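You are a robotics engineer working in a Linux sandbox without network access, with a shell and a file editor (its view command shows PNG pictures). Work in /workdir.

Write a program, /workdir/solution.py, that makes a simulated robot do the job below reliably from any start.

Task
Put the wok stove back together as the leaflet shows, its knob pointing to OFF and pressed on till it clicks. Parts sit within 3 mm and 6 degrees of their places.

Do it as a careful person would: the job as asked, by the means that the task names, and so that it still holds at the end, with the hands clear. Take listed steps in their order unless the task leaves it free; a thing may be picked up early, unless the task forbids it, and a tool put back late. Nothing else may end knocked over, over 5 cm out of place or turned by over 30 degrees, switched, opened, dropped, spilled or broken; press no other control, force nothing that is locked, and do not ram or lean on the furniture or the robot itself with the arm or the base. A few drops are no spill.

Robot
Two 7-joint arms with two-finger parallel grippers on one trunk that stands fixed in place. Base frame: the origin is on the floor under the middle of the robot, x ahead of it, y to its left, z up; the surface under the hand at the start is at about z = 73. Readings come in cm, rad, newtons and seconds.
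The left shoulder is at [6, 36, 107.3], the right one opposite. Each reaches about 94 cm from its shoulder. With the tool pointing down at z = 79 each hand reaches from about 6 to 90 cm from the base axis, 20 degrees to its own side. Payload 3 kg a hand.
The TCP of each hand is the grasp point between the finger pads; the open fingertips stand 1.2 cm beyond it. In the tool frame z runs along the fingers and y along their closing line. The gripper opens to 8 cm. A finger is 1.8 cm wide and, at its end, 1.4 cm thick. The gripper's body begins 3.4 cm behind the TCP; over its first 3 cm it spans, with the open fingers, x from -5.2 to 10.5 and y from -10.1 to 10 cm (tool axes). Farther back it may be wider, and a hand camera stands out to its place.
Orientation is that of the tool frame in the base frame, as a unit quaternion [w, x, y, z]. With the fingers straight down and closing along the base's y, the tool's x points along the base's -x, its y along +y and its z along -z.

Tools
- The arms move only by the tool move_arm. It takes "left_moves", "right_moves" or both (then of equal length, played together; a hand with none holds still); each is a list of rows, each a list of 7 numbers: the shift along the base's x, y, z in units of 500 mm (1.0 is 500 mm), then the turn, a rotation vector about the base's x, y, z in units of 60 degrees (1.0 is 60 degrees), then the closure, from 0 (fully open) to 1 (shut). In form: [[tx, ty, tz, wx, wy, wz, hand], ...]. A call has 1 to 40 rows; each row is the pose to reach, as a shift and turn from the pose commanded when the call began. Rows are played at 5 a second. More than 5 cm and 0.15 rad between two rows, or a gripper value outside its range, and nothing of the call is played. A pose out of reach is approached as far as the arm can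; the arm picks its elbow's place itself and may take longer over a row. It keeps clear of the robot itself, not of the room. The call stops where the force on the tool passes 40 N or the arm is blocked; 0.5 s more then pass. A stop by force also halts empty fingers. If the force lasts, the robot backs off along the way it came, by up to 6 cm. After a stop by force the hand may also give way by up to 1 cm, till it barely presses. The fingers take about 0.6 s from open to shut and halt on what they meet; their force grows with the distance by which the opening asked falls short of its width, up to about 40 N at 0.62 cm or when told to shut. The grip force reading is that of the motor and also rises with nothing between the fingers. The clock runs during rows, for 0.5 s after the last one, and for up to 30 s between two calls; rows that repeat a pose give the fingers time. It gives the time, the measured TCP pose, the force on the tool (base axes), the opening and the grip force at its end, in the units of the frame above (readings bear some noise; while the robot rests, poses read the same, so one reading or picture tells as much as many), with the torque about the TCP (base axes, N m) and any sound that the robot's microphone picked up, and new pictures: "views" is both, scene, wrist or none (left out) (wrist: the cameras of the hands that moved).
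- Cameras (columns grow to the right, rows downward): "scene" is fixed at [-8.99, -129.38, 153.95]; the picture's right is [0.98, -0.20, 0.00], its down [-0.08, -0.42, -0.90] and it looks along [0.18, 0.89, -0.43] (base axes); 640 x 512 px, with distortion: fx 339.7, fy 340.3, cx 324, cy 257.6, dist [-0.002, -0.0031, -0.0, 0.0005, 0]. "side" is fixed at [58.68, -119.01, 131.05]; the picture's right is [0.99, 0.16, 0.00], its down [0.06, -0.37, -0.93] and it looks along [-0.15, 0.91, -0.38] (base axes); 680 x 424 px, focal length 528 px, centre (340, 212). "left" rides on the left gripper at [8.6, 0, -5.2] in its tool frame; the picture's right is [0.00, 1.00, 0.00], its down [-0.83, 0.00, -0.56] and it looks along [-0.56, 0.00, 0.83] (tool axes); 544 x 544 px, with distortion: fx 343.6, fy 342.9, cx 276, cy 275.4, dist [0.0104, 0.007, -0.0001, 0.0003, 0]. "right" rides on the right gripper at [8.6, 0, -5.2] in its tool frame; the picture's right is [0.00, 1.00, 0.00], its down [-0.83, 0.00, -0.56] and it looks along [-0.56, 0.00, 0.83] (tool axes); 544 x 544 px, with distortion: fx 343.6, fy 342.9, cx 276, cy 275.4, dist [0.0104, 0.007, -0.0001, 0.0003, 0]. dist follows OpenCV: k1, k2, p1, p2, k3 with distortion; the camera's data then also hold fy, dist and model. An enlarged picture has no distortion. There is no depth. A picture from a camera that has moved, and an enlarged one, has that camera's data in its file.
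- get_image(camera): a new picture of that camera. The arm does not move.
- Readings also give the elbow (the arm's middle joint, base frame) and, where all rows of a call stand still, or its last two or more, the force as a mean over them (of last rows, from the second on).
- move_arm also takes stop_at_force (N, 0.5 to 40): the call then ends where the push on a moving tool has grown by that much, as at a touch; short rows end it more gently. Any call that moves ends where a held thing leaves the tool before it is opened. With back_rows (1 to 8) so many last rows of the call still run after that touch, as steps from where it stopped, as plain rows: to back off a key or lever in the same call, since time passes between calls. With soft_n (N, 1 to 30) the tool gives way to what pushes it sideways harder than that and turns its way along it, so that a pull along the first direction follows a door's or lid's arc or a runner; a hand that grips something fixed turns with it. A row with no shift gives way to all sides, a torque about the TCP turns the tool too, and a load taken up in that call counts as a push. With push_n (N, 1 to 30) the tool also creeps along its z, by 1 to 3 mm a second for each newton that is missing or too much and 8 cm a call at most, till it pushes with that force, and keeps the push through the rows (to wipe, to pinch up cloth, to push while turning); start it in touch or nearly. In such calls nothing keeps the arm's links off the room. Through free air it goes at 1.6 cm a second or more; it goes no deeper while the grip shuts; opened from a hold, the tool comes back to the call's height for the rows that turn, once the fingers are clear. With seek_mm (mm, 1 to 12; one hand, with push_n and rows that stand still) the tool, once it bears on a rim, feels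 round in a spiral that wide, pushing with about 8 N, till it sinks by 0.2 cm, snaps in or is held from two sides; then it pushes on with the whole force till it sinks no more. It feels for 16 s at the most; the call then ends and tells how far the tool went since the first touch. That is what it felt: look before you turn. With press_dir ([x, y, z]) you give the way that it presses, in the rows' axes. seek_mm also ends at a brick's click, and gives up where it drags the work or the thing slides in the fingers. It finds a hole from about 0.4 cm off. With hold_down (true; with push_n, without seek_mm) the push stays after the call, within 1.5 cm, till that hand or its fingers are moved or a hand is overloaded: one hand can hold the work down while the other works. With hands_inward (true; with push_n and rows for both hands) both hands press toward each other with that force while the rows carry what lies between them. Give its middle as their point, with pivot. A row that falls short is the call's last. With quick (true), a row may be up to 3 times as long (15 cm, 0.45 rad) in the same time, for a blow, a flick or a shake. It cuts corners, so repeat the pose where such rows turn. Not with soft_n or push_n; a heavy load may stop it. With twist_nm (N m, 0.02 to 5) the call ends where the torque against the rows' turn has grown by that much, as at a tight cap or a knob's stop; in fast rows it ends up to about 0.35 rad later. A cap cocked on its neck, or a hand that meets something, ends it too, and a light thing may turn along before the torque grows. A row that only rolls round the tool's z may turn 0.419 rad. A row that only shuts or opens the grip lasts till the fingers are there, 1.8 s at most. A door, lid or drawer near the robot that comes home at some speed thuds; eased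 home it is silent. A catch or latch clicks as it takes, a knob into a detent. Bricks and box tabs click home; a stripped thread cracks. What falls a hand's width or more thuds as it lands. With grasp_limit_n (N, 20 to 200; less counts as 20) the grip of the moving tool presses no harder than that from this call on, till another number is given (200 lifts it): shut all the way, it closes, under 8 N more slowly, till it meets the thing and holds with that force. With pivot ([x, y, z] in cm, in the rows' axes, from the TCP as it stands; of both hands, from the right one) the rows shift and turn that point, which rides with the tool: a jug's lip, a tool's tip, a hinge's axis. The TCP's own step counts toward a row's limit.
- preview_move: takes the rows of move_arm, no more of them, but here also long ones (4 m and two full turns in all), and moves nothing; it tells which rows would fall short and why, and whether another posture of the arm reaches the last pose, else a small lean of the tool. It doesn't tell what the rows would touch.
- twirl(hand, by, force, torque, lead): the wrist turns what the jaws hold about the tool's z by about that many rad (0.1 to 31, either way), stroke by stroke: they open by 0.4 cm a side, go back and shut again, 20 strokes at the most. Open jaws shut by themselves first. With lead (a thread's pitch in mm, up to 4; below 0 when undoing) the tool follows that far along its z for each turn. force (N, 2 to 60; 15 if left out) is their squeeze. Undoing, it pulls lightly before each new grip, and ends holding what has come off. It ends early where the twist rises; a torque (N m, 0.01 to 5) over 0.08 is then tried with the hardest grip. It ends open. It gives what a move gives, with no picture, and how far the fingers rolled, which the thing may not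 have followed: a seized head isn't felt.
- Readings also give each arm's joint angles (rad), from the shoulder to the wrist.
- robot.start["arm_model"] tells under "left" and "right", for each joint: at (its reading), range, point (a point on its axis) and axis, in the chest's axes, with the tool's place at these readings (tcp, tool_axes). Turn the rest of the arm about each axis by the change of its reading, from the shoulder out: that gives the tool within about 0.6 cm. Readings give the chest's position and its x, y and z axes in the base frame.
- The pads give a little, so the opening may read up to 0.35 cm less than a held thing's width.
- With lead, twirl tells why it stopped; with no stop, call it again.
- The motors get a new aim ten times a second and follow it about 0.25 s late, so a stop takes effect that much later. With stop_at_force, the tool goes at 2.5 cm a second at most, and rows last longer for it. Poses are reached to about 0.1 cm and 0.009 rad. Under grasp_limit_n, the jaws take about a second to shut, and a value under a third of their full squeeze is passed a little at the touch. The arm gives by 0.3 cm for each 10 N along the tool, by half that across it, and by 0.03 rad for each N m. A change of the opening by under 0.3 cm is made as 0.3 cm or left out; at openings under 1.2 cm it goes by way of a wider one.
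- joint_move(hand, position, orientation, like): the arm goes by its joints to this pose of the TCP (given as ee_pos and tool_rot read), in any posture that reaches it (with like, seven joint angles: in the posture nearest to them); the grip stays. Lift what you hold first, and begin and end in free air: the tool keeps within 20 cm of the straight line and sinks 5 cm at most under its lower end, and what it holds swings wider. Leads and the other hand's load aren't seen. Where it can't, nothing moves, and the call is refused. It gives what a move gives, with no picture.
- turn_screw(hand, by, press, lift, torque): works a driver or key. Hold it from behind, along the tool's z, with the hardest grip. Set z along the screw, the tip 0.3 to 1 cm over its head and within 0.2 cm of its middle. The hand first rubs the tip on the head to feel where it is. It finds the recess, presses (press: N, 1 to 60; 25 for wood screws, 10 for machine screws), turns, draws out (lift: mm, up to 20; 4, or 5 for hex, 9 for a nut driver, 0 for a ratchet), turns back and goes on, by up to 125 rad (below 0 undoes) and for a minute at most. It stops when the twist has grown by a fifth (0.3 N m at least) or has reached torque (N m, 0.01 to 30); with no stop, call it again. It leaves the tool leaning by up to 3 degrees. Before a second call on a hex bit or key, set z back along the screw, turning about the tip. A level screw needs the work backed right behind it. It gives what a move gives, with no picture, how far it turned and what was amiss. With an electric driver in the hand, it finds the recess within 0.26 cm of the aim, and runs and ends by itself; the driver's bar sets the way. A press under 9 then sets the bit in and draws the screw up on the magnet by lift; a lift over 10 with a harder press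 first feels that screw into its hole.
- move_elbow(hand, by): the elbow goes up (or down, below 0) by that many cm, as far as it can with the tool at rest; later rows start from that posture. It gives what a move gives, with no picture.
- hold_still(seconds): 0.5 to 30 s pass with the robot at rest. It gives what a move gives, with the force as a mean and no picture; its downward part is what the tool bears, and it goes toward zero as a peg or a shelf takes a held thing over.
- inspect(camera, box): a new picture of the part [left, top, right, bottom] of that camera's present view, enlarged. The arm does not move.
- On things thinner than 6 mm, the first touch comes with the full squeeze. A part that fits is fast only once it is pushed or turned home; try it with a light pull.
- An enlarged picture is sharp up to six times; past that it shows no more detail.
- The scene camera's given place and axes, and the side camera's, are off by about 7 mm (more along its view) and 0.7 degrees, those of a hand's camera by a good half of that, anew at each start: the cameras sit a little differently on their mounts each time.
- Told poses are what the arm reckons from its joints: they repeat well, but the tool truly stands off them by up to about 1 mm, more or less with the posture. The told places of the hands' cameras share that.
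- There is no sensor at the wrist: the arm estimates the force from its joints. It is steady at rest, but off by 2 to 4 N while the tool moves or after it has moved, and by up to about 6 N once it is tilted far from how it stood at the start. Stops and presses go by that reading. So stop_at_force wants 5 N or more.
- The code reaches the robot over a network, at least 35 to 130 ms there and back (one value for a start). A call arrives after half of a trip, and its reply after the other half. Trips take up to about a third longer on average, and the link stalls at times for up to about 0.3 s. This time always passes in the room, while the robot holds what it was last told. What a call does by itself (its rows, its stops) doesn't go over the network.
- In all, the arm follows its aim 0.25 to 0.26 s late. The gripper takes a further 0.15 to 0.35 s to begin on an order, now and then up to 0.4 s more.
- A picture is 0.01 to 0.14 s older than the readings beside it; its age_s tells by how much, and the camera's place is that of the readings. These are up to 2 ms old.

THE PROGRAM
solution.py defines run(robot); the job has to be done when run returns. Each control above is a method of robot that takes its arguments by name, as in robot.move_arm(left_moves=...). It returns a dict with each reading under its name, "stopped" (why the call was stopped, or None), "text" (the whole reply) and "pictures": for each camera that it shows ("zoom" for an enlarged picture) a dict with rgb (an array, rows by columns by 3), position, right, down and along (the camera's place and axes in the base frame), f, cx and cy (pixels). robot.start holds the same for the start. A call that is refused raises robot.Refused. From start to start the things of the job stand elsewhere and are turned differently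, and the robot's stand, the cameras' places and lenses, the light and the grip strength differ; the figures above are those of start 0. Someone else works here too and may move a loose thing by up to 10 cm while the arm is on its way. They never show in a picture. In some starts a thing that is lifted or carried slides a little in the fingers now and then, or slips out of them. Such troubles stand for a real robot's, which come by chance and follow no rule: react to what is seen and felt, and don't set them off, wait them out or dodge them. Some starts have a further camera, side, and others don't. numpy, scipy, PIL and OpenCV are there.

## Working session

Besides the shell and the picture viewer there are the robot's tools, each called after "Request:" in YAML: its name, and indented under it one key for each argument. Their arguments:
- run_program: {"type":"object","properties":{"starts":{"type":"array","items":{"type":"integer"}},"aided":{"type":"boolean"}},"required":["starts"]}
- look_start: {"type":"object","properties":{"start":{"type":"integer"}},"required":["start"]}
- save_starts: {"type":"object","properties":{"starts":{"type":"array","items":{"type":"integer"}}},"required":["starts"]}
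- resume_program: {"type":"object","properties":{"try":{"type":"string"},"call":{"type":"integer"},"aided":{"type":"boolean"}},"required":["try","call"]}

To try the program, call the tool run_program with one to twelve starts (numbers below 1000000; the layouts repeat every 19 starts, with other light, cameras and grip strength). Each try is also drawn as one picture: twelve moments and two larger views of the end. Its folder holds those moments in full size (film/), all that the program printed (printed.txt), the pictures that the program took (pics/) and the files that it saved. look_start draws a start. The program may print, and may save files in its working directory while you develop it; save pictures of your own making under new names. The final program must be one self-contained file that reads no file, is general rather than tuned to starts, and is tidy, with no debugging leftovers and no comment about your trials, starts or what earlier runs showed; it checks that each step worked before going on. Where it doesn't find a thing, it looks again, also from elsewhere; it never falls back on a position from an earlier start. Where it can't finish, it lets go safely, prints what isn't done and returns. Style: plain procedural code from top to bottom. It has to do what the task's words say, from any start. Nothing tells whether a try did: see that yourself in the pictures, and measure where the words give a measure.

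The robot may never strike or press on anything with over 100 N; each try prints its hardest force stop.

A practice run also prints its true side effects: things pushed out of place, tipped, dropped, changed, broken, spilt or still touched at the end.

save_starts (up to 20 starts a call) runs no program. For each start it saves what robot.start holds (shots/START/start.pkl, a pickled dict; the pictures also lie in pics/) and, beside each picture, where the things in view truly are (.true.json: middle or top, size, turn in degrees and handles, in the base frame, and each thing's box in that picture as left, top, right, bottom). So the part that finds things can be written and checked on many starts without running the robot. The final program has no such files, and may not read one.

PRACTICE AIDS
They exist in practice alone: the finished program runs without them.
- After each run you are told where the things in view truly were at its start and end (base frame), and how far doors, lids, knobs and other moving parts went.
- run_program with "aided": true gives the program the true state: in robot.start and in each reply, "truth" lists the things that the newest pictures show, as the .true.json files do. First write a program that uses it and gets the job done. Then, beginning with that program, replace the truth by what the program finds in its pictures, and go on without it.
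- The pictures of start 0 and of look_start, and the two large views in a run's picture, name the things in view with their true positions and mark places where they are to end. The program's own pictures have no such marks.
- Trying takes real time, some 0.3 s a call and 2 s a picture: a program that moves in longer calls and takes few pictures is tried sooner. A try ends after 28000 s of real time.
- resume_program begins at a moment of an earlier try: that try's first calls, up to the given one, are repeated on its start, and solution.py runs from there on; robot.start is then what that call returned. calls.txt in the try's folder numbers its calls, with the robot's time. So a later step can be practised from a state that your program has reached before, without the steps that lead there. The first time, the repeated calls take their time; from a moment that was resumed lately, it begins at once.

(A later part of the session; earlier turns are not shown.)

```bash
cd /workdir; echo == 102; grep -n "lower short\|SEATED\|press\|check_rings\|STOP" runs/046_start102/log.txt | cut -c1-230; grep -A22 "BEGIN check_rings" runs/046_start102/log.txt | cut -c1-160; echo == 105;  grep -n "lower short\|SEATED\|press\|check_rings\|STOP" runs/046_start105/log.txt | cut -c1-230
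```

```text
== 102
34:[96 167s] lower short -0.03 off [ 0.06 -0.01 -0.01] yaw -1 reach 9.6
36:[101 173s] SEATED drip pan [-0.07  0.01  0.05] t0.2 h-5.1
47:[128 216s] lower short 0.05 off [0.03 0.01 0.05] yaw 45 reach 5.5
49:[133 222s] SEATED burner base [-0.03  0.01  0.01] t0.1 h1.1
60:[157 259s] lower short 0.01 off [0.08 0.07 0.01] yaw 46 reach 3.3
62:[162 265s] SEATED flame ring [0.01 0.04 0.02] t0.1 h1.4
73:[187 304s] lower short 0.04 off [ 0.06 -0.04  0.04] yaw 44 reach 3.3
75:[192 309s] SEATED ring cap [ 0.09 -0.   -0.02] t0.1 h-0.5
82:[203 328s] STOP stopped in row 3 (right hand): the held thing left the tool; the commanded pose is now the measured one {'right': [0.6, 0.5, -0.3]}
97:[234 378s] lower short -0.06 off [-0.04  0.02 -0.06] yaw 110 reach 2.2
99:[239 384s] SEATED burner crown [0.03 0.04 0.09] t0.2 h-70.2
110:[277 435s] press [ 0.03  0.02 -0.04][ 1.7  0.2 24.8] [ 0.04 -0.   -0.06][ 1.1 -0.1 26.2] [ 0.02 -0.03 -0.04][1.6 0.7 0.2] 14
111:[277 435s] lower short -0.04 off [ 0.03 -0.04 -0.04] yaw 150 reach 3.8
113:[282 441s] SEATED centre cap [-0.03 -0.04  0.01] t0.2 h0.0
114:[282 441s] BEGIN check_rings
117:[286 448s] NOT SEATED ring cap [ 0.19 -0.22 -0.06] t0.2 h-2.3
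120:[289 450s] NOT SEATED ring cap [ 0.14 -0.25 -0.  ] t0.5 h-1.0
123:[292 455s] NOT SEATED ring cap [ 0.17 -0.23 -0.03] t0.1 h-1.0
124:[292 455s] END check_rings None
[282 441s] BEGIN check_rings
[285 448s]   stove 0.78 [74.2   3.07 81.29] t0.0 h-0.1 moved [ 0.08 -0.02 -0.  ]
[286 448s]   measure ring cap [0.8] OK [74.4   2.85 84.32] t0.2 h-2.4 moved [ 0.19 -0.22 -0.06] 0.2deg
[286 448s] NOT SEATED ring cap [ 0.19 -0.22 -0.06] t0.2 h-2.3
[288 450s]   stove 0.82 [74.23  3.03 81.29] t0.0 h-0.1 moved [ 0.02 -0.04 -0.  ]
[289 450s]   measure ring cap [0.71, 0.73] OK [74.37  2.78 84.39] t0.5 h-1.1 moved [ 0.14 -0.25 -0.  ] 0.5deg
[289 450s] NOT SEATED ring cap [ 0.14 -0.25 -0.  ] t0.5 h-1.0
[291 455s]   stove 0.79 [74.18  3.1  81.28] t0.0 h-0.0 moved [-0.04  0.07 -0.  ]
[292 455s]   measure ring cap [0.77] OK [74.36  2.87 84.36] t0.2 h-1.0 moved [ 0.17 -0.23 -0.03] 0.1deg
[292 455s] NOT SEATED ring cap [ 0.17 -0.23 -0.03] t0.1 h-1.0
[292 455s] END check_rings None
[292 455s] plan ring cap None
[292 455s] BEGIN make_room
[292 455s] END make_room None
[298 480s]   measure ring cap [0.65, 0.65, 0.38] OK [74.36  2.92 84.52] t1.9 h-31.6 moved [-0.   -0.01  0.01] 2.0deg
[300 501s]   measure ring cap [0.64, 0.63, 0.37] OK [74.36  2.94 84.45] t0.6 h-31.7 moved [-0.    0.03 -0.07] 1.3deg
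[300 501s] END rummage ring cap [  74.36    2.87 -170.    -30.  ] [74.36  2.94 84.45] t0.6 h-31.7 20s
[300 501s] plan ring cap None
[300 501s] BEGIN make_room
[300 501s] END make_room None
[303 515s]   measure ring cap [0.64, 0.64, 0.39] OK [74.38  2.95 84.51] t2.0 h-63.8 moved [-0.    0.   -0.07] 2.1deg
[305 534s]   measure ring cap [0.63, 0.63, 0.38] OK [74.37  2.93 84.47] t0.6 h-63.8 moved [-0.01 -0.02 -0.04] 1.5deg
[305 534s] END rummage ring cap [  74.36    2.94 -170.    -30.  ] [74.37  2.93 84.47] t0.6 h-63.8 19s
== 105
34:[94 166s] lower short -0.02 off [-0.01  0.02  0.01] yaw 16 reach 9.8
36:[99 172s] SEATED drip pan [ 0.02  0.05 -0.01] t0.2 h-0.4
47:[126 217s] lower short 0.06 off [-0.   -0.02  0.06] yaw 0 reach 5.1
49:[131 223s] SEATED burner base [ 0.04 -0.    0.05] t0.2 h0.2
60:[151 256s] lower short 0.03 off [ 0.05 -0.    0.04] yaw 0 reach 4.1
62:[156 263s] SEATED flame ring [ 0.02 -0.05  0.05] t0.3 h-0.2
73:[181 301s] lower short 0.03 off [0.04 0.02 0.05] yaw -0 reach 4.1
75:[186 307s] SEATED ring cap [0.04 0.06 0.06] t0.3 h-0.2
86:[210 342s] lower short -0.04 off [ 0.02  0.01 -0.04] yaw 75 reach 2.1
88:[215 349s] SEATED burner crown [0.   0.02 0.11] t0.3 h0.4
101:[243 393s] STOP stopped in row 6 (right hand): the force on the tool changed by as much as was asked; the commanded pose now lies on the row's line, as far along as the tool got {'right': [-0.1, 0.0, 0.6]}
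102:[244 397s] STOP stopped in row 5 (right hand): it sank and bears again, or is held from two sides; the commanded pose is now the measured one {'right': [0.0, 0.9, 1.7]}
103:[257 410s] press [-0.04 -0.17  0.08][ -6.7 -14.2  25.3] [-0.04 -0.17  0.09][ -7.4 -14.5  26.8] [-0.01 -0.16  0.12][-4.6 -4.1  1.8] 13
104:[257 410s] lower short 0.12 off [-0.02 -0.16  0.12] yaw 74 reach 6.4
106:[262 417s] SEATED centre cap [-0.04 -0.15  0.09] t0.7 h-2.4
107:[262 417s] BEGIN check_rings
110:[265 422s] SEATED ring cap [0.06 0.1  0.02] t0.3 h0.1
111:[265 422s] END check_rings None
122:[292 468s] lower short 0.09 off [0.08 0.   0.09] yaw -45 reach 1.8
124:[297 475s] SEATED wok support [-0.    0.01 -0.  ] t0.0 h-0.0
135:[322 514s] lower short -0.02 off [ 0.02  0.02 -0.02] yaw 45 reach 2.6
137:[327 520s] SEATED wok support [-0.07  0.05  0.  ] t0.0 h-0.0
148:[349 556s] lower short -0.01 off [ 0.04  0.06 -0.01] yaw -135 reach 7.8
150:[354 562s] SEATED wok support [-0.05  0.02 -0.  ] t0.0 h0.3
161:[377 600s] lower short 0.03 off [-0.02  0.04  0.03] yaw -45 reach 14.8
163:[382 606s] SEATED wok support [ 0.04  0.02 -0.  ] t0.0 h0.4
175:[415 658s] press [ 0.04 -0.03 -0.01][-2.7 -3.7 20. ] [ 0.02 -0.07 -0.15][-4.6 -5.3 20.7] [ 0.02 -0.07 -0.15][-0.8 -2.8  0.4] 6
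176:[415 658s] lower short -0.15 off [-0.06 -0.03 -0.15] yaw 1 reach 12.9
178:[420 664s] SEATED gas knob [-0.07  0.07 -0.04] t0.5 h0.1
179:[420 664s] BEGIN check_rings
182:[423 668s] SEATED ring cap [ 0.09  0.11 -0.  ] t0.3 h1.0
183:[423 668s] END check_rings None
```

```bash
cd /workdir && cp -r dev/src dev/src_v8 && wc -l dev/src/*.py
```

```text
  273 dev/src/a_geometry.py
  158 dev/src/b_vision.py
  164 dev/src/c_search.py
  189 dev/src/d_arms.py
  250 dev/src/e_find.py
  105 dev/src/f_plan.py
  347 dev/src/g_work.py
 1486 total
```

```bash
cd /workdir && cat dev/src/a_*.py dev/src/b_*.py
```

```text
"""Puts the wok stove back together in the leaflet's order.

Lengths are in cm and poses are 4 x 4 matrices in the base frame. Each thing has a model of
solids and edges. The edges are fitted to the hand cameras' pictures to tell where the thing
is; the solids tell what hides it and what a hand would run into.
"""
from contextlib import suppress
from functools import lru_cache
from types import SimpleNamespace

import cv2
import numpy as np
from scipy.optimize import least_squares
from scipy.spatial.transform import Rotation

HANDS = ("left", "right")
UP = np.array([0.0, 0.0, 1.0])


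# ---------------------------------------------------------------- poses

def shift(x, y, z):
    pose = np.eye(4)
    pose[:3, 3] = x, y, z
    return pose


def spin(vector):
    pose = np.eye(4)
    pose[:3, :3] = cv2.Rodrigues(np.asarray(vector, float))[0]
    return pose


def turn(axis, degrees):
    return spin(np.radians(degrees) * np.eye(3)["xyz".index(axis)])


def spin_at(point, vector):
    return shift(*point) @ spin(vector) @ shift(*-np.asarray(point))


def raised(pose, height):
    return shift(0, 0, height) @ pose


def rotation_of(pose):
    return Rotation.from_matrix(pose[:3, :3]).as_rotvec()


def inverse(pose):
    return np.linalg.inv(pose)


def carry(pose, points):
    return np.asarray(points) @ pose[:3, :3].T + pose[:3, 3]


def unit(vectors):
    return vectors / (np.linalg.norm(vectors, axis=-1, keepdims=True) + 1e-12)


def dot(a, b):
    return (a * b).sum(-1)


def tilt_of(pose):
    return np.degrees(np.arccos(np.clip(pose[2, 2], -1, 1)))


def heading_of(vector):
    return np.degrees(np.arctan2(vector[1], vector[0]))


def wrap(degrees):
    return (degrees + 180) % 360 - 180


# ---------------------------------------------------------------- models

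def outline_normals(corners):
    """Outward normal of each side of an anticlockwise polygon; side k begins at corner k."""
    sides = np.roll(corners, -1, 0) - corners
    return unit(sides[:, ::-1] * [1, -1])


def ring(r0, r1, z0, z1, inner=0.0, outer=0.0, foot=0.0):
    """A ring or disc about z, with chamfers inside and outside its top and round its foot.

    An edge sample holds its point, its direction and the normals of its two faces.
    """
    corners = [(r0, z0), (r1 - foot, z0), (r1, z0 + foot), (r1, z1 - outer),
               (r1 - outer, z1), (r0 + inner, z1), (r0, z1 - inner)]
    corners = np.array(list(dict.fromkeys(corners)), float)
    normals = outline_normals(corners)
    edges = []
    for (r, z), a, b in zip(corners, np.roll(normals, 1, 0), normals):
        if r > 0:
            angle = np.linspace(0, 2 * np.pi, int(20 + 9 * r), endpoint=False)
            out = np.stack([np.cos(angle), np.sin(angle), 0 * angle], 1)
            edges.append(np.stack([r * out + z * UP, np.cross(UP, out),
                                   a[0] * out + a[1] * UP, b[0] * out + b[1] * UP], 1))
    edges = np.concatenate(edges)
    low, high = z0 + foot, z1 - max(inner, outer)
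    rings = [(r0, r1 - foot, z0, high), (r0, r1, low, high), (r0 + inner, r1 - outer, low, z1)]
    return SimpleNamespace(edges=edges, rounding=np.zeros(len(edges)),
                           rings=list(dict.fromkeys(rings)), blocks=[])


def block(corners, half, pose=np.eye(4), spacing=0.25, rounding=0.0, least=2):
    """A convex anticlockwise outline in x and z, reaching `half` to either side in y."""
    corners = np.array(corners, float)
    points = np.insert(corners, 1, 0, axis=1)
    normals = np.insert(outline_normals(corners), 1, 0, axis=1)
    side = np.array([0.0, 1.0, 0.0])
    lines = []
    for k, point in enumerate(points):
        following = points[(k + 1) % len(points)]
        lines.append((point - half * side, point + half * side, normals[k - 1], normals[k]))
        lines += [(point + half * s, following + half * s, normals[k], s) for s in (side, -side)]
    edges = []
    for a, b, first, second in lines:
        count = max(least, int(np.linalg.norm(b - a) / spacing))
        edges += [(a + (b - a) * (k + 0.5) / count, unit(b - a), first, second) for k in range(count)]
    edges = np.array(edges) @ pose[:3, :3].T
    edges[:, 0] += pose[:3, 3]
    faces = np.vstack([normals, side, -side]) @ pose[:3, :3].T
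    offsets = np.append(dot(normals, points), [half, half]) + faces @ pose[:3, 3]
    return SimpleNamespace(edges=edges, rounding=np.full(len(edges), rounding),
                           rings=[], blocks=[(faces, offsets)])


def box(x0, x1, half, z0, z1, **options):
    return block([(x0, z0), (x1, z0), (x1, z1), (x0, z1)], half, **options)


def depth_outside(shape, points):
    """About how far each point lies outside the shape (below 0: inside)."""
    radius, z = np.hypot(points[:, 0], points[:, 1]), points[:, 2]
    gaps = [np.maximum.reduce([r0 - radius if r0 else z0 - z, radius - r1, z0 - z, z - z1])
            for r0, r1, z0, z1 in shape.rings]
    gaps += [(points @ faces.T - offsets).max(1) for faces, offsets in shape.blocks]
    return np.min(gaps, 0)


def join(*pieces):
    """One shape of several, without the edges that lie buried in another piece."""
    edges, rounding = [], []
    for piece in pieces:
        beside = [piece.edges[:, 0] + 0.04 * piece.edges[:, k] - 0.04 * piece.edges[:, 5 - k] for k in (2, 3)]
        free = np.ones(len(piece.edges), bool)
        for other in pieces:
            if other is not piece:
                free &= (depth_outside(other, beside[0]) > 0) & (depth_outside(other, beside[1]) > 0)
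        edges.append(piece.edges[free])
        rounding.append(piece.rounding[free])
    return SimpleNamespace(edges=np.concatenate(edges), rounding=np.concatenate(rounding),
                           rings=[r for piece in pieces for r in piece.rings],
                           blocks=[b for piece in pieces for b in piece.blocks])


def height_of(shape):
    return shape.edges[:, 0, 2].max()


def overturned(shape):
    return shift(0, 0, height_of(shape)) @ turn("x", 180)


def socket_at(pose):
    """Four walls round a slot for a support's foot."""
    options = dict(rounding=0.04, spacing=0.14)
    ends = [box(x - 0.2, x + 0.2, 0.95, 0, 1.8, pose=pose, **options) for x in (-1.15, 1.15)]
    sides = [box(-0.95, 0.95, 0.2, 0, 1.8, pose=pose @ shift(0, y, 0), **options) for y in (-0.75, 0.75)]
    return join(*ends, *sides)


def spindle_at(pose):
    """A pin's edges, with a square core as its solid."""
    pin = ring(0, 0.3, 0, 1.4, outer=0.1)
    return SimpleNamespace(edges=carry_edges(pose, pin.edges), rounding=pin.rounding, rings=[],
                           blocks=box(-0.135, 0.135, 0.135, 0, 1.37, pose=pose).blocks)


def carry_edges(pose, edges):
    edges = edges @ pose[:3, :3].T
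    edges[:, 0] += pose[:3, 3]
    return edges


@lru_cache(maxsize=None)
def fingers(opening):
    pieces = []
    for degrees in (90, -90):
        pose = turn("z", degrees) @ shift(opening / 2, 0, 0)
        pieces += [box(0, 1.45, 0.9, -0.7, 1.2, pose=pose, spacing=0.3),
                   block([(1.5, -2.3), (2.7, -2.3), (1.45, -0.55), (0.7, -0.7)], 1.0, pose, spacing=0.4),
                   box(1.0, 2.7, 1.05, -3.5, -2.3, pose=pose, spacing=0.5)]
    return join(*pieces)


# The stove's origin is on its top plate under the burner's middle; its knob is towards -x.
SOCKETS = [turn("z", degrees) @ shift(10.2, 0, 0) for degrees in (-45, 45, -135, 135)]
SPINDLE = shift(-13.0, 0, 0)
COLLAR = ring(2.04, 3.0, 0, 1.6, inner=0.17, outer=0.07)
FITTINGS = join(COLLAR, spindle_at(SPINDLE), *[socket_at(pose) for pose in SOCKETS])
CASING = box(-15.7, 12.1, 12.9, -6.0, -0.02, spacing=0.7, rounding=0.2)
STOVE = join(FITTINGS, CASING)
STOVE_HEIGHT = 7.0
BOARD_HEIGHT = 1.2
BOARD = box(-17, 17, 40, -BOARD_HEIGHT, 0, spacing=0.8, rounding=0.3)
TABLE = box(-100, 100, 100, -5, 0, spacing=200)
HOLDER = box(-1.45, 1.45, 1.05, 0, 1.8, spacing=0.5)

# The hand without its fingers, in the tool frame: body, box at its back, camera, wrist.
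PALM = join(block([(-3.1, -11), (3.1, -11), (2.1, -3.4), (-2.1, -3.4)], 10.2, spacing=0.7),
            box(-5.2, -3.0, 1.75, -8.2, -4.4, spacing=0.7),
            block([(7.5, -6.3), (9.1, -8.3), (11.1, -6.9), (9.7, -4.8)], 1.6, spacing=0.5),
            ring(0, 4.5, -25, -11))

# Room to keep out of, beyond the board's far edge, where the leaflet leans.
BEHIND_BOARD = block([(17, -BOARD_HEIGHT), (47, -BOARD_HEIGHT), (47, 40)], 70, spacing=200)


def hold(width, tips, at=(0, 0), turns=(0,), cost=0.0, from_below=False):
    """Fingers closing on `width` round a point of the part's plan, their tips at one of some heights (best first)."""
    return SimpleNamespace(**locals())


def part(name, shape, seats, entry, holds, slack=0.8, keyed=False, tight=0, glides=0.0, reversible=False, standing=None):
    """A part's origin is under its middle, or under a support's foot.

    seats: where it belongs on the stove; entry: how far above a seat it meets what guides it
    slack: how far the fingers open to let go; keyed: it matters which way it points
    tight: the force that presses it home; glides: how far it slides down its guide once let go
    reversible: its two faces are alike; standing: what shows of it while it stands in a slot
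    """
    return SimpleNamespace(**locals())


def by_wall(width, tips, radius, **options):
    return [hold(width, tips, (0, side), **options) for side in (-radius, radius)]


PAN = part("drip pan", join(ring(3.1, 7.7, 0, 0.35, inner=0.12), ring(7.7, 8.2, 0, 1.7, outer=0.05, foot=0.35)),
           [shift(0, 0, 0)], 1.6, by_wall(0.56, (0.6, 0.85), 7.92) + by_wall(5.2, (1.3, 0.8), 5.6, from_below=True))
BASE = part("burner base", join(ring(0, 1.95, 0, 1.5, foot=0.2), ring(0, 5.2, 1.5, 2.3, outer=0.05),
                                ring(0, 3.53, 2.3, 2.88, outer=0.15), ring(0, 1.1, 2.88, 4.7, outer=0.15)),
            [shift(0, 0, 0.1)], 1.5, [hold(2.2, (3.1, 3.4)), hold(3.9, (1.3, 1.0), from_below=True)])
FLAME_RING = part("flame ring", ring(3.6, 5.2, 0, 1.4, inner=0.09, outer=0.06),
                  [shift(0, 0, 2.4)], 0.6, by_wall(1.7, (0.72,), 4.34), slack=0.6, reversible=True)
RING_CAP = part("ring cap", join(ring(3.1, 3.5, 0, 0.7, foot=0.06), ring(3.1, 5.4, 0.7, 1.4, outer=0.06)),
                [shift(0, 0, 3.1)], 0.7,
                by_wall(2.42, (0.25, 0.45, 0.7), 4.19) + by_wall(2.42, (1.2, 1.05, 0.9), 4.19, from_below=True), slack=0.34)
CROWN = part("burner crown", ring(1.15, 2.05, 0, 2.6, inner=0.125, outer=0.06, foot=0.06),
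             [shift(0, 0, 2.98)], 0.72, [hold(4.1, (0.58, 1.68)), hold(4.1, (2.0, 1.3), from_below=True)],
             glides=1.1, reversible=True)
CENTRE_CAP = part("centre cap", join(ring(0, 1.08, 0, 0.7, foot=0.15), ring(0, 2.35, 0.7, 1.6, outer=0.2)),
                  [shift(0, 0, 4.88)], 0.7, [hold(4.7, (0.25, 0.45, 0.75)), hold(4.7, (1.4, 1.25, 1.1), from_below=True)],
                  tight=26)
CAST = dict(half=0.5, rounding=0.06, least=12)
POST_AND_ARM = (block([(-0.9, 1.87), (1.6, 1.87), (1.6, 9.0), (0.65, 9.2), (-0.9, 8.6)], **CAST),
                block([(-4.0, 6.7), (-0.9, 6.3), (-0.9, 8.6), (-4.0, 7.4)], **CAST))
SUPPORT = part("wok support", join(box(-0.9, 0.9, z0=0, z1=1.87, **CAST), *POST_AND_ARM), SOCKETS, 1.8,
               [hold(1.0, (5.8, 6.5, 7.2), turns=(0, 180)), hold(1.0, (6.0, 6.5, 7.0), (-2, 0), (0, 180), 3),
                hold(5.6, (5.7,), (-1.2, 0), (90, -90), 6)],
               slack=1.0, keyed=True, standing=join(*POST_AND_ARM))
# The knob's white pointer lies along its x; OFF is printed on the spindle's +y side.
KNOB = part("gas knob", join(ring(0.33, 1.9, 0, 1.4), ring(0, 1.9, 1.4, 2.4, outer=0.2)),
            [SPINDLE @ shift(0, 0, 0.1) @ turn("z", 90)], 1.3,
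            [hold(3.8, (0.35, 0.7, 1.2), turns=range(0, 360, 10)),
             hold(3.8, (2.0, 1.3), turns=range(0, 360, 30), from_below=True)],
            keyed=True, tight=33)
LEAFLET_ORDER = (PAN, BASE, FLAME_RING, RING_CAP, CROWN, CENTRE_CAP, SUPPORT, KNOB)


# ---------------------------------------------------------------- pictures

def thing(shape, pose, margin=0.0):
    return SimpleNamespace(shape=shape, pose=pose, margin=margin)


def told_camera(picture):
    pose = shift(*picture["position"])
    axes = np.transpose([picture["right"], picture["down"], picture["along"]])
    pose[:3, :3] = Rotation.from_matrix(axes).as_matrix()
    return pose


def make_view(picture, camera, in_front):
    """A picture made ready for finding edges; `in_front` lists what may hide them."""
    image = cv2.GaussianBlur(np.sqrt(picture["rgb"].astype(np.float32) / 255 + 0.01), (0, 0), 0.9)
    dx, dy = (cv2.Sobel(image, cv2.CV_32F, *order, scale=1 / 8) for order in ((1, 0), (0, 1)))
    xx, yy, xy = dot(dx, dx), dot(dy, dy), dot(dx, dy)
    grain = max(float(np.sqrt(np.percentile(xx + yy, 35))), 0.0012)
    xx, yy, xy = (cv2.GaussianBlur(a, (0, 0), 1.3) for a in (xx, yy, xy))
    slant = np.dstack([xx - yy, 2 * xy]) / (xx + yy + (2.5 * grain + 0.008) ** 2)[..., None]
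    return SimpleNamespace(rgb=picture["rgb"], image=image, slant=slant, grain=grain, camera=camera,
                           to_camera=inverse(camera), f=picture["f"], in_front=in_front,
                           centre=np.array([picture["cx"], picture["cy"]]) - 0.5)


def project(view, points):
    local = carry(view.to_camera, points)
    return view.centre + view.f * local[..., :2] / np.maximum(local[..., 2:], 1e-3)


def in_picture(view, pixels, border=4):
    return ((pixels > border) & (pixels < np.array(view.image.shape[1::-1]) - border)).all(-1)


def sample(image, pixels):
    pixels = pixels.astype(np.float32)
    return cv2.remap(image, pixels[..., 0], pixels[..., 1], cv2.INTER_LINEAR)


def hidden_by(other, points, eye):
    """Which lines of sight from the points to the eye pass through the other thing."""
    to_local = inverse(other.pose)
    start = carry(to_local, points)
    ray = carry(to_local, eye) - start + 1e-9
    grow = other.margin - 0.02
    hidden = np.zeros(len(points), bool)
    closest = -dot(start[:, :2], ray[:, :2]) / dot(ray[:, :2], ray[:, :2])
    for r0, r1, z0, z1 in other.shape.rings:
        ends = np.sort((np.array([[z0 - grow], [z1 + grow]]) - start[:, 2]) / ray[:, 2], 0).clip(0, 1)
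        along = np.vstack([ends, closest.clip(*ends)])
        radius = np.hypot(start[:, 0] + along * ray[:, 0], start[:, 1] + along * ray[:, 1])
        hidden |= (ends[1] > ends[0]) & (radius[2] < r1 + grow) & (radius.max(0) > r0 - grow)
    for faces, offsets in other.shape.blocks:
        rate = ray @ faces.T
        along = (offsets + grow - start @ faces.T) / rate
        hidden |= np.where(rate < 0, along, 0).max(1) < np.where(rate > 0, along, 1).min(1)
    return hidden


def visible_edges(view, shape, pose, others):
    """Points and directions of the edges in sight, and the directions across them."""
    edges = carry_edges(pose, shape.edges)
    eye = view.camera[:3, 3]
    facing = dot(edges[:, 2:], unit(eye - edges[:, :1])) > 0.03
    end_on = abs(dot(edges[:, 1], unit(eye - edges[:, 0]))) > 0.95
    keep = np.flatnonzero(facing.any(1) & ~end_on & in_picture(view, project(view, edges[:, 0])))
    for other in [thing(shape, pose), *view.in_front, *others]:
        keep = keep[~hidden_by(other, edges[keep, 0], eye)]
    points, along, first, second = edges[keep].transpose(1, 0, 2)
    across = unit(np.cross(along, eye - points))
    corner = (first + second) / (1 + dot(first, second))[:, None]
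    outline = across * np.sign(dot(across, corner))[:, None]
    surface = np.where(facing[keep].all(1)[:, None], unit(corner), outline)
    return points + shape.rounding[keep, None] * (surface - corner), along, across


def edge_offsets(view, points, along, across, reach):
    """How far across each model edge the picture's edge lies, and how clear it is (0 to 1)."""
    pixel = carry(view.to_camera, points)[:, 2] / view.f
    at = project(view, points)
    step = project(view, points + pixel[:, None] * across) - at
    slide = unit(project(view, points + pixel[:, None] * along) - at)
    width = np.maximum(reach / pixel, 1.0)[:, None]
    steps = np.arange(-int(2.2 * width.max()) - 3, int(2.2 * width.max()) + 4)
    line = at[:, None] + steps[:, None] * step[:, None]
    profile = sum(sample(view.image, line + a * slide[:, None]) for a in (-2, 0, 2)) / 3
    slope = np.linalg.norm(profile[:, 2:] - profile[:, :-2], axis=2) / 2
    before, here, after, steps = slope[:, :-2], slope[:, 1:-1], slope[:, 2:], steps[2:-2]
    peak = (here >= before) & (here > after) & in_picture(view, line[:, 2:-2], 3)
    strength = np.maximum(here - 1.3 * view.grain, 0) * peak
    best = (np.sqrt(strength) * np.exp(-0.5 * (steps / width) ** 2)).argmax(1)
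    before, here, after, strength = (a[np.arange(len(best)), best] for a in (before, here, after, strength))
    fraction = 0.5 * (before - after) / np.minimum(before - 2 * here + after, -1e-6)
    return (steps[best] + fraction.clip(-1, 1)) * pixel, np.minimum(strength / (2 * view.grain + 0.006), 1), pixel


COARSE = (0.3, 0.2, 0.14, 0.1, 0.07, 0.05, 0.03)
FINE = (0.1, 0.07, 0.05, 0.03, 0.02)
FREE = (0, 0, 0, 0, 0, 0)
LEVEL = (0, 0, 300, 3e4, 3e4, 0)
CLAMPED = (0, 0, 0, 3e3, 3e3, 3e3)


def fit(views, shape, pose, others=(), reaches=COARSE, stiff=FREE):
    """Moves a model on to the pictures' edges. Gives its pose and the share of edges that match.

    `stiff` weighs against shifts along, then turns about, the base's x, y and z.
    """
    first = pose
    for k, reach in enumerate(reaches):
        if k % 2 == 0:
            local = [[a @ pose[:3, :3] for a in (points - pose[:3, 3], along)]
                     for points, along, _ in (visible_edges(view, shape, pose, others) for view in views)]
        found = []
        for view, (points, along) in zip(views, local):
            if len(points):
                points, along = carry(pose, points), along @ pose[:3, :3].T
                across = unit(np.cross(along, view.camera[:3, 3] - points))
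                found.append((points, across, *edge_offsets(view, points, along, across, reach)))
        if sum(len(f[0]) for f in found) < 25:
            return pose, 0.0
        points, across, offsets, clear, pixel = (np.concatenate(a) for a in zip(*found))
        middle = points.mean(0)
        slopes = np.hstack([across, np.cross(points - middle, across)])
        so_far = pose @ inverse(first)
        moved = np.append(middle - carry(inverse(so_far), middle), rotation_of(so_far))
        damping = np.array([0.05, 0.05, 0.05, 0.4, 0.4, 0.4])
        change = np.zeros(6)
        for spread in (1.5, 0.8, 0.5, 0.5):
            weight = clear / (1 + ((offsets - slopes @ change) / (spread * np.maximum(reach, pixel))) ** 2) ** 2
            weighted = slopes.T * weight
            change = np.linalg.solve(weighted @ slopes + np.diag(damping + stiff), weighted @ offsets - stiff * moved)
        pose = shift(*change[:3]) @ spin_at(middle, change[3:]) @ pose
    misfit = (offsets - slopes @ change) / np.hypot(0.015, 0.7 * pixel)
    return pose, float(np.mean(clear * np.exp(-0.5 * misfit ** 2)))


def sweep(view, shape, pose, half, others=(), samples=90):
    """Slides a model over a level square. Gives the pose where it matches best, and how well."""
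    points, along, _ = visible_edges(view, shape, pose, others)
    if len(points) < 30:
        return pose, 0.0
    chosen = np.linspace(0, len(points) - 1, min(samples, len(points))).astype(int)
    points, along = points[chosen], along[chosen]
    line = unit(project(view, points + 0.01 * along) - project(view, points))
    slant = np.stack([line[:, 1] ** 2 - line[:, 0] ** 2, -2 * line[:, 0] * line[:, 1]], 1).astype(np.float32)
    count = int(np.ceil(half * view.f / np.linalg.norm(pose[:3, 3] - view.camera[:3, 3]) / 2.5))
    steps = np.linspace(-half, half, 2 * min(count, 20) + 1)
    grid = np.stack(np.meshgrid(steps, steps, 0), -1).reshape(-1, 3)
    x, y, z = (np.float32(a)[:, None] + np.float32(b) for a, b in
               zip(view.to_camera[:3, :3] @ grid.T, carry(view.to_camera, points).T))
    found = cv2.remap(view.slant, x / z * view.f + np.float32(view.centre[0]),
                      y / z * view.f + np.float32(view.centre[1]), cv2.INTER_LINEAR)
    match = found.reshape(len(grid), -1) @ slant.ravel() / len(points)
    return shift(*grid[match.argmax()]) @ pose, float(match.max())
```

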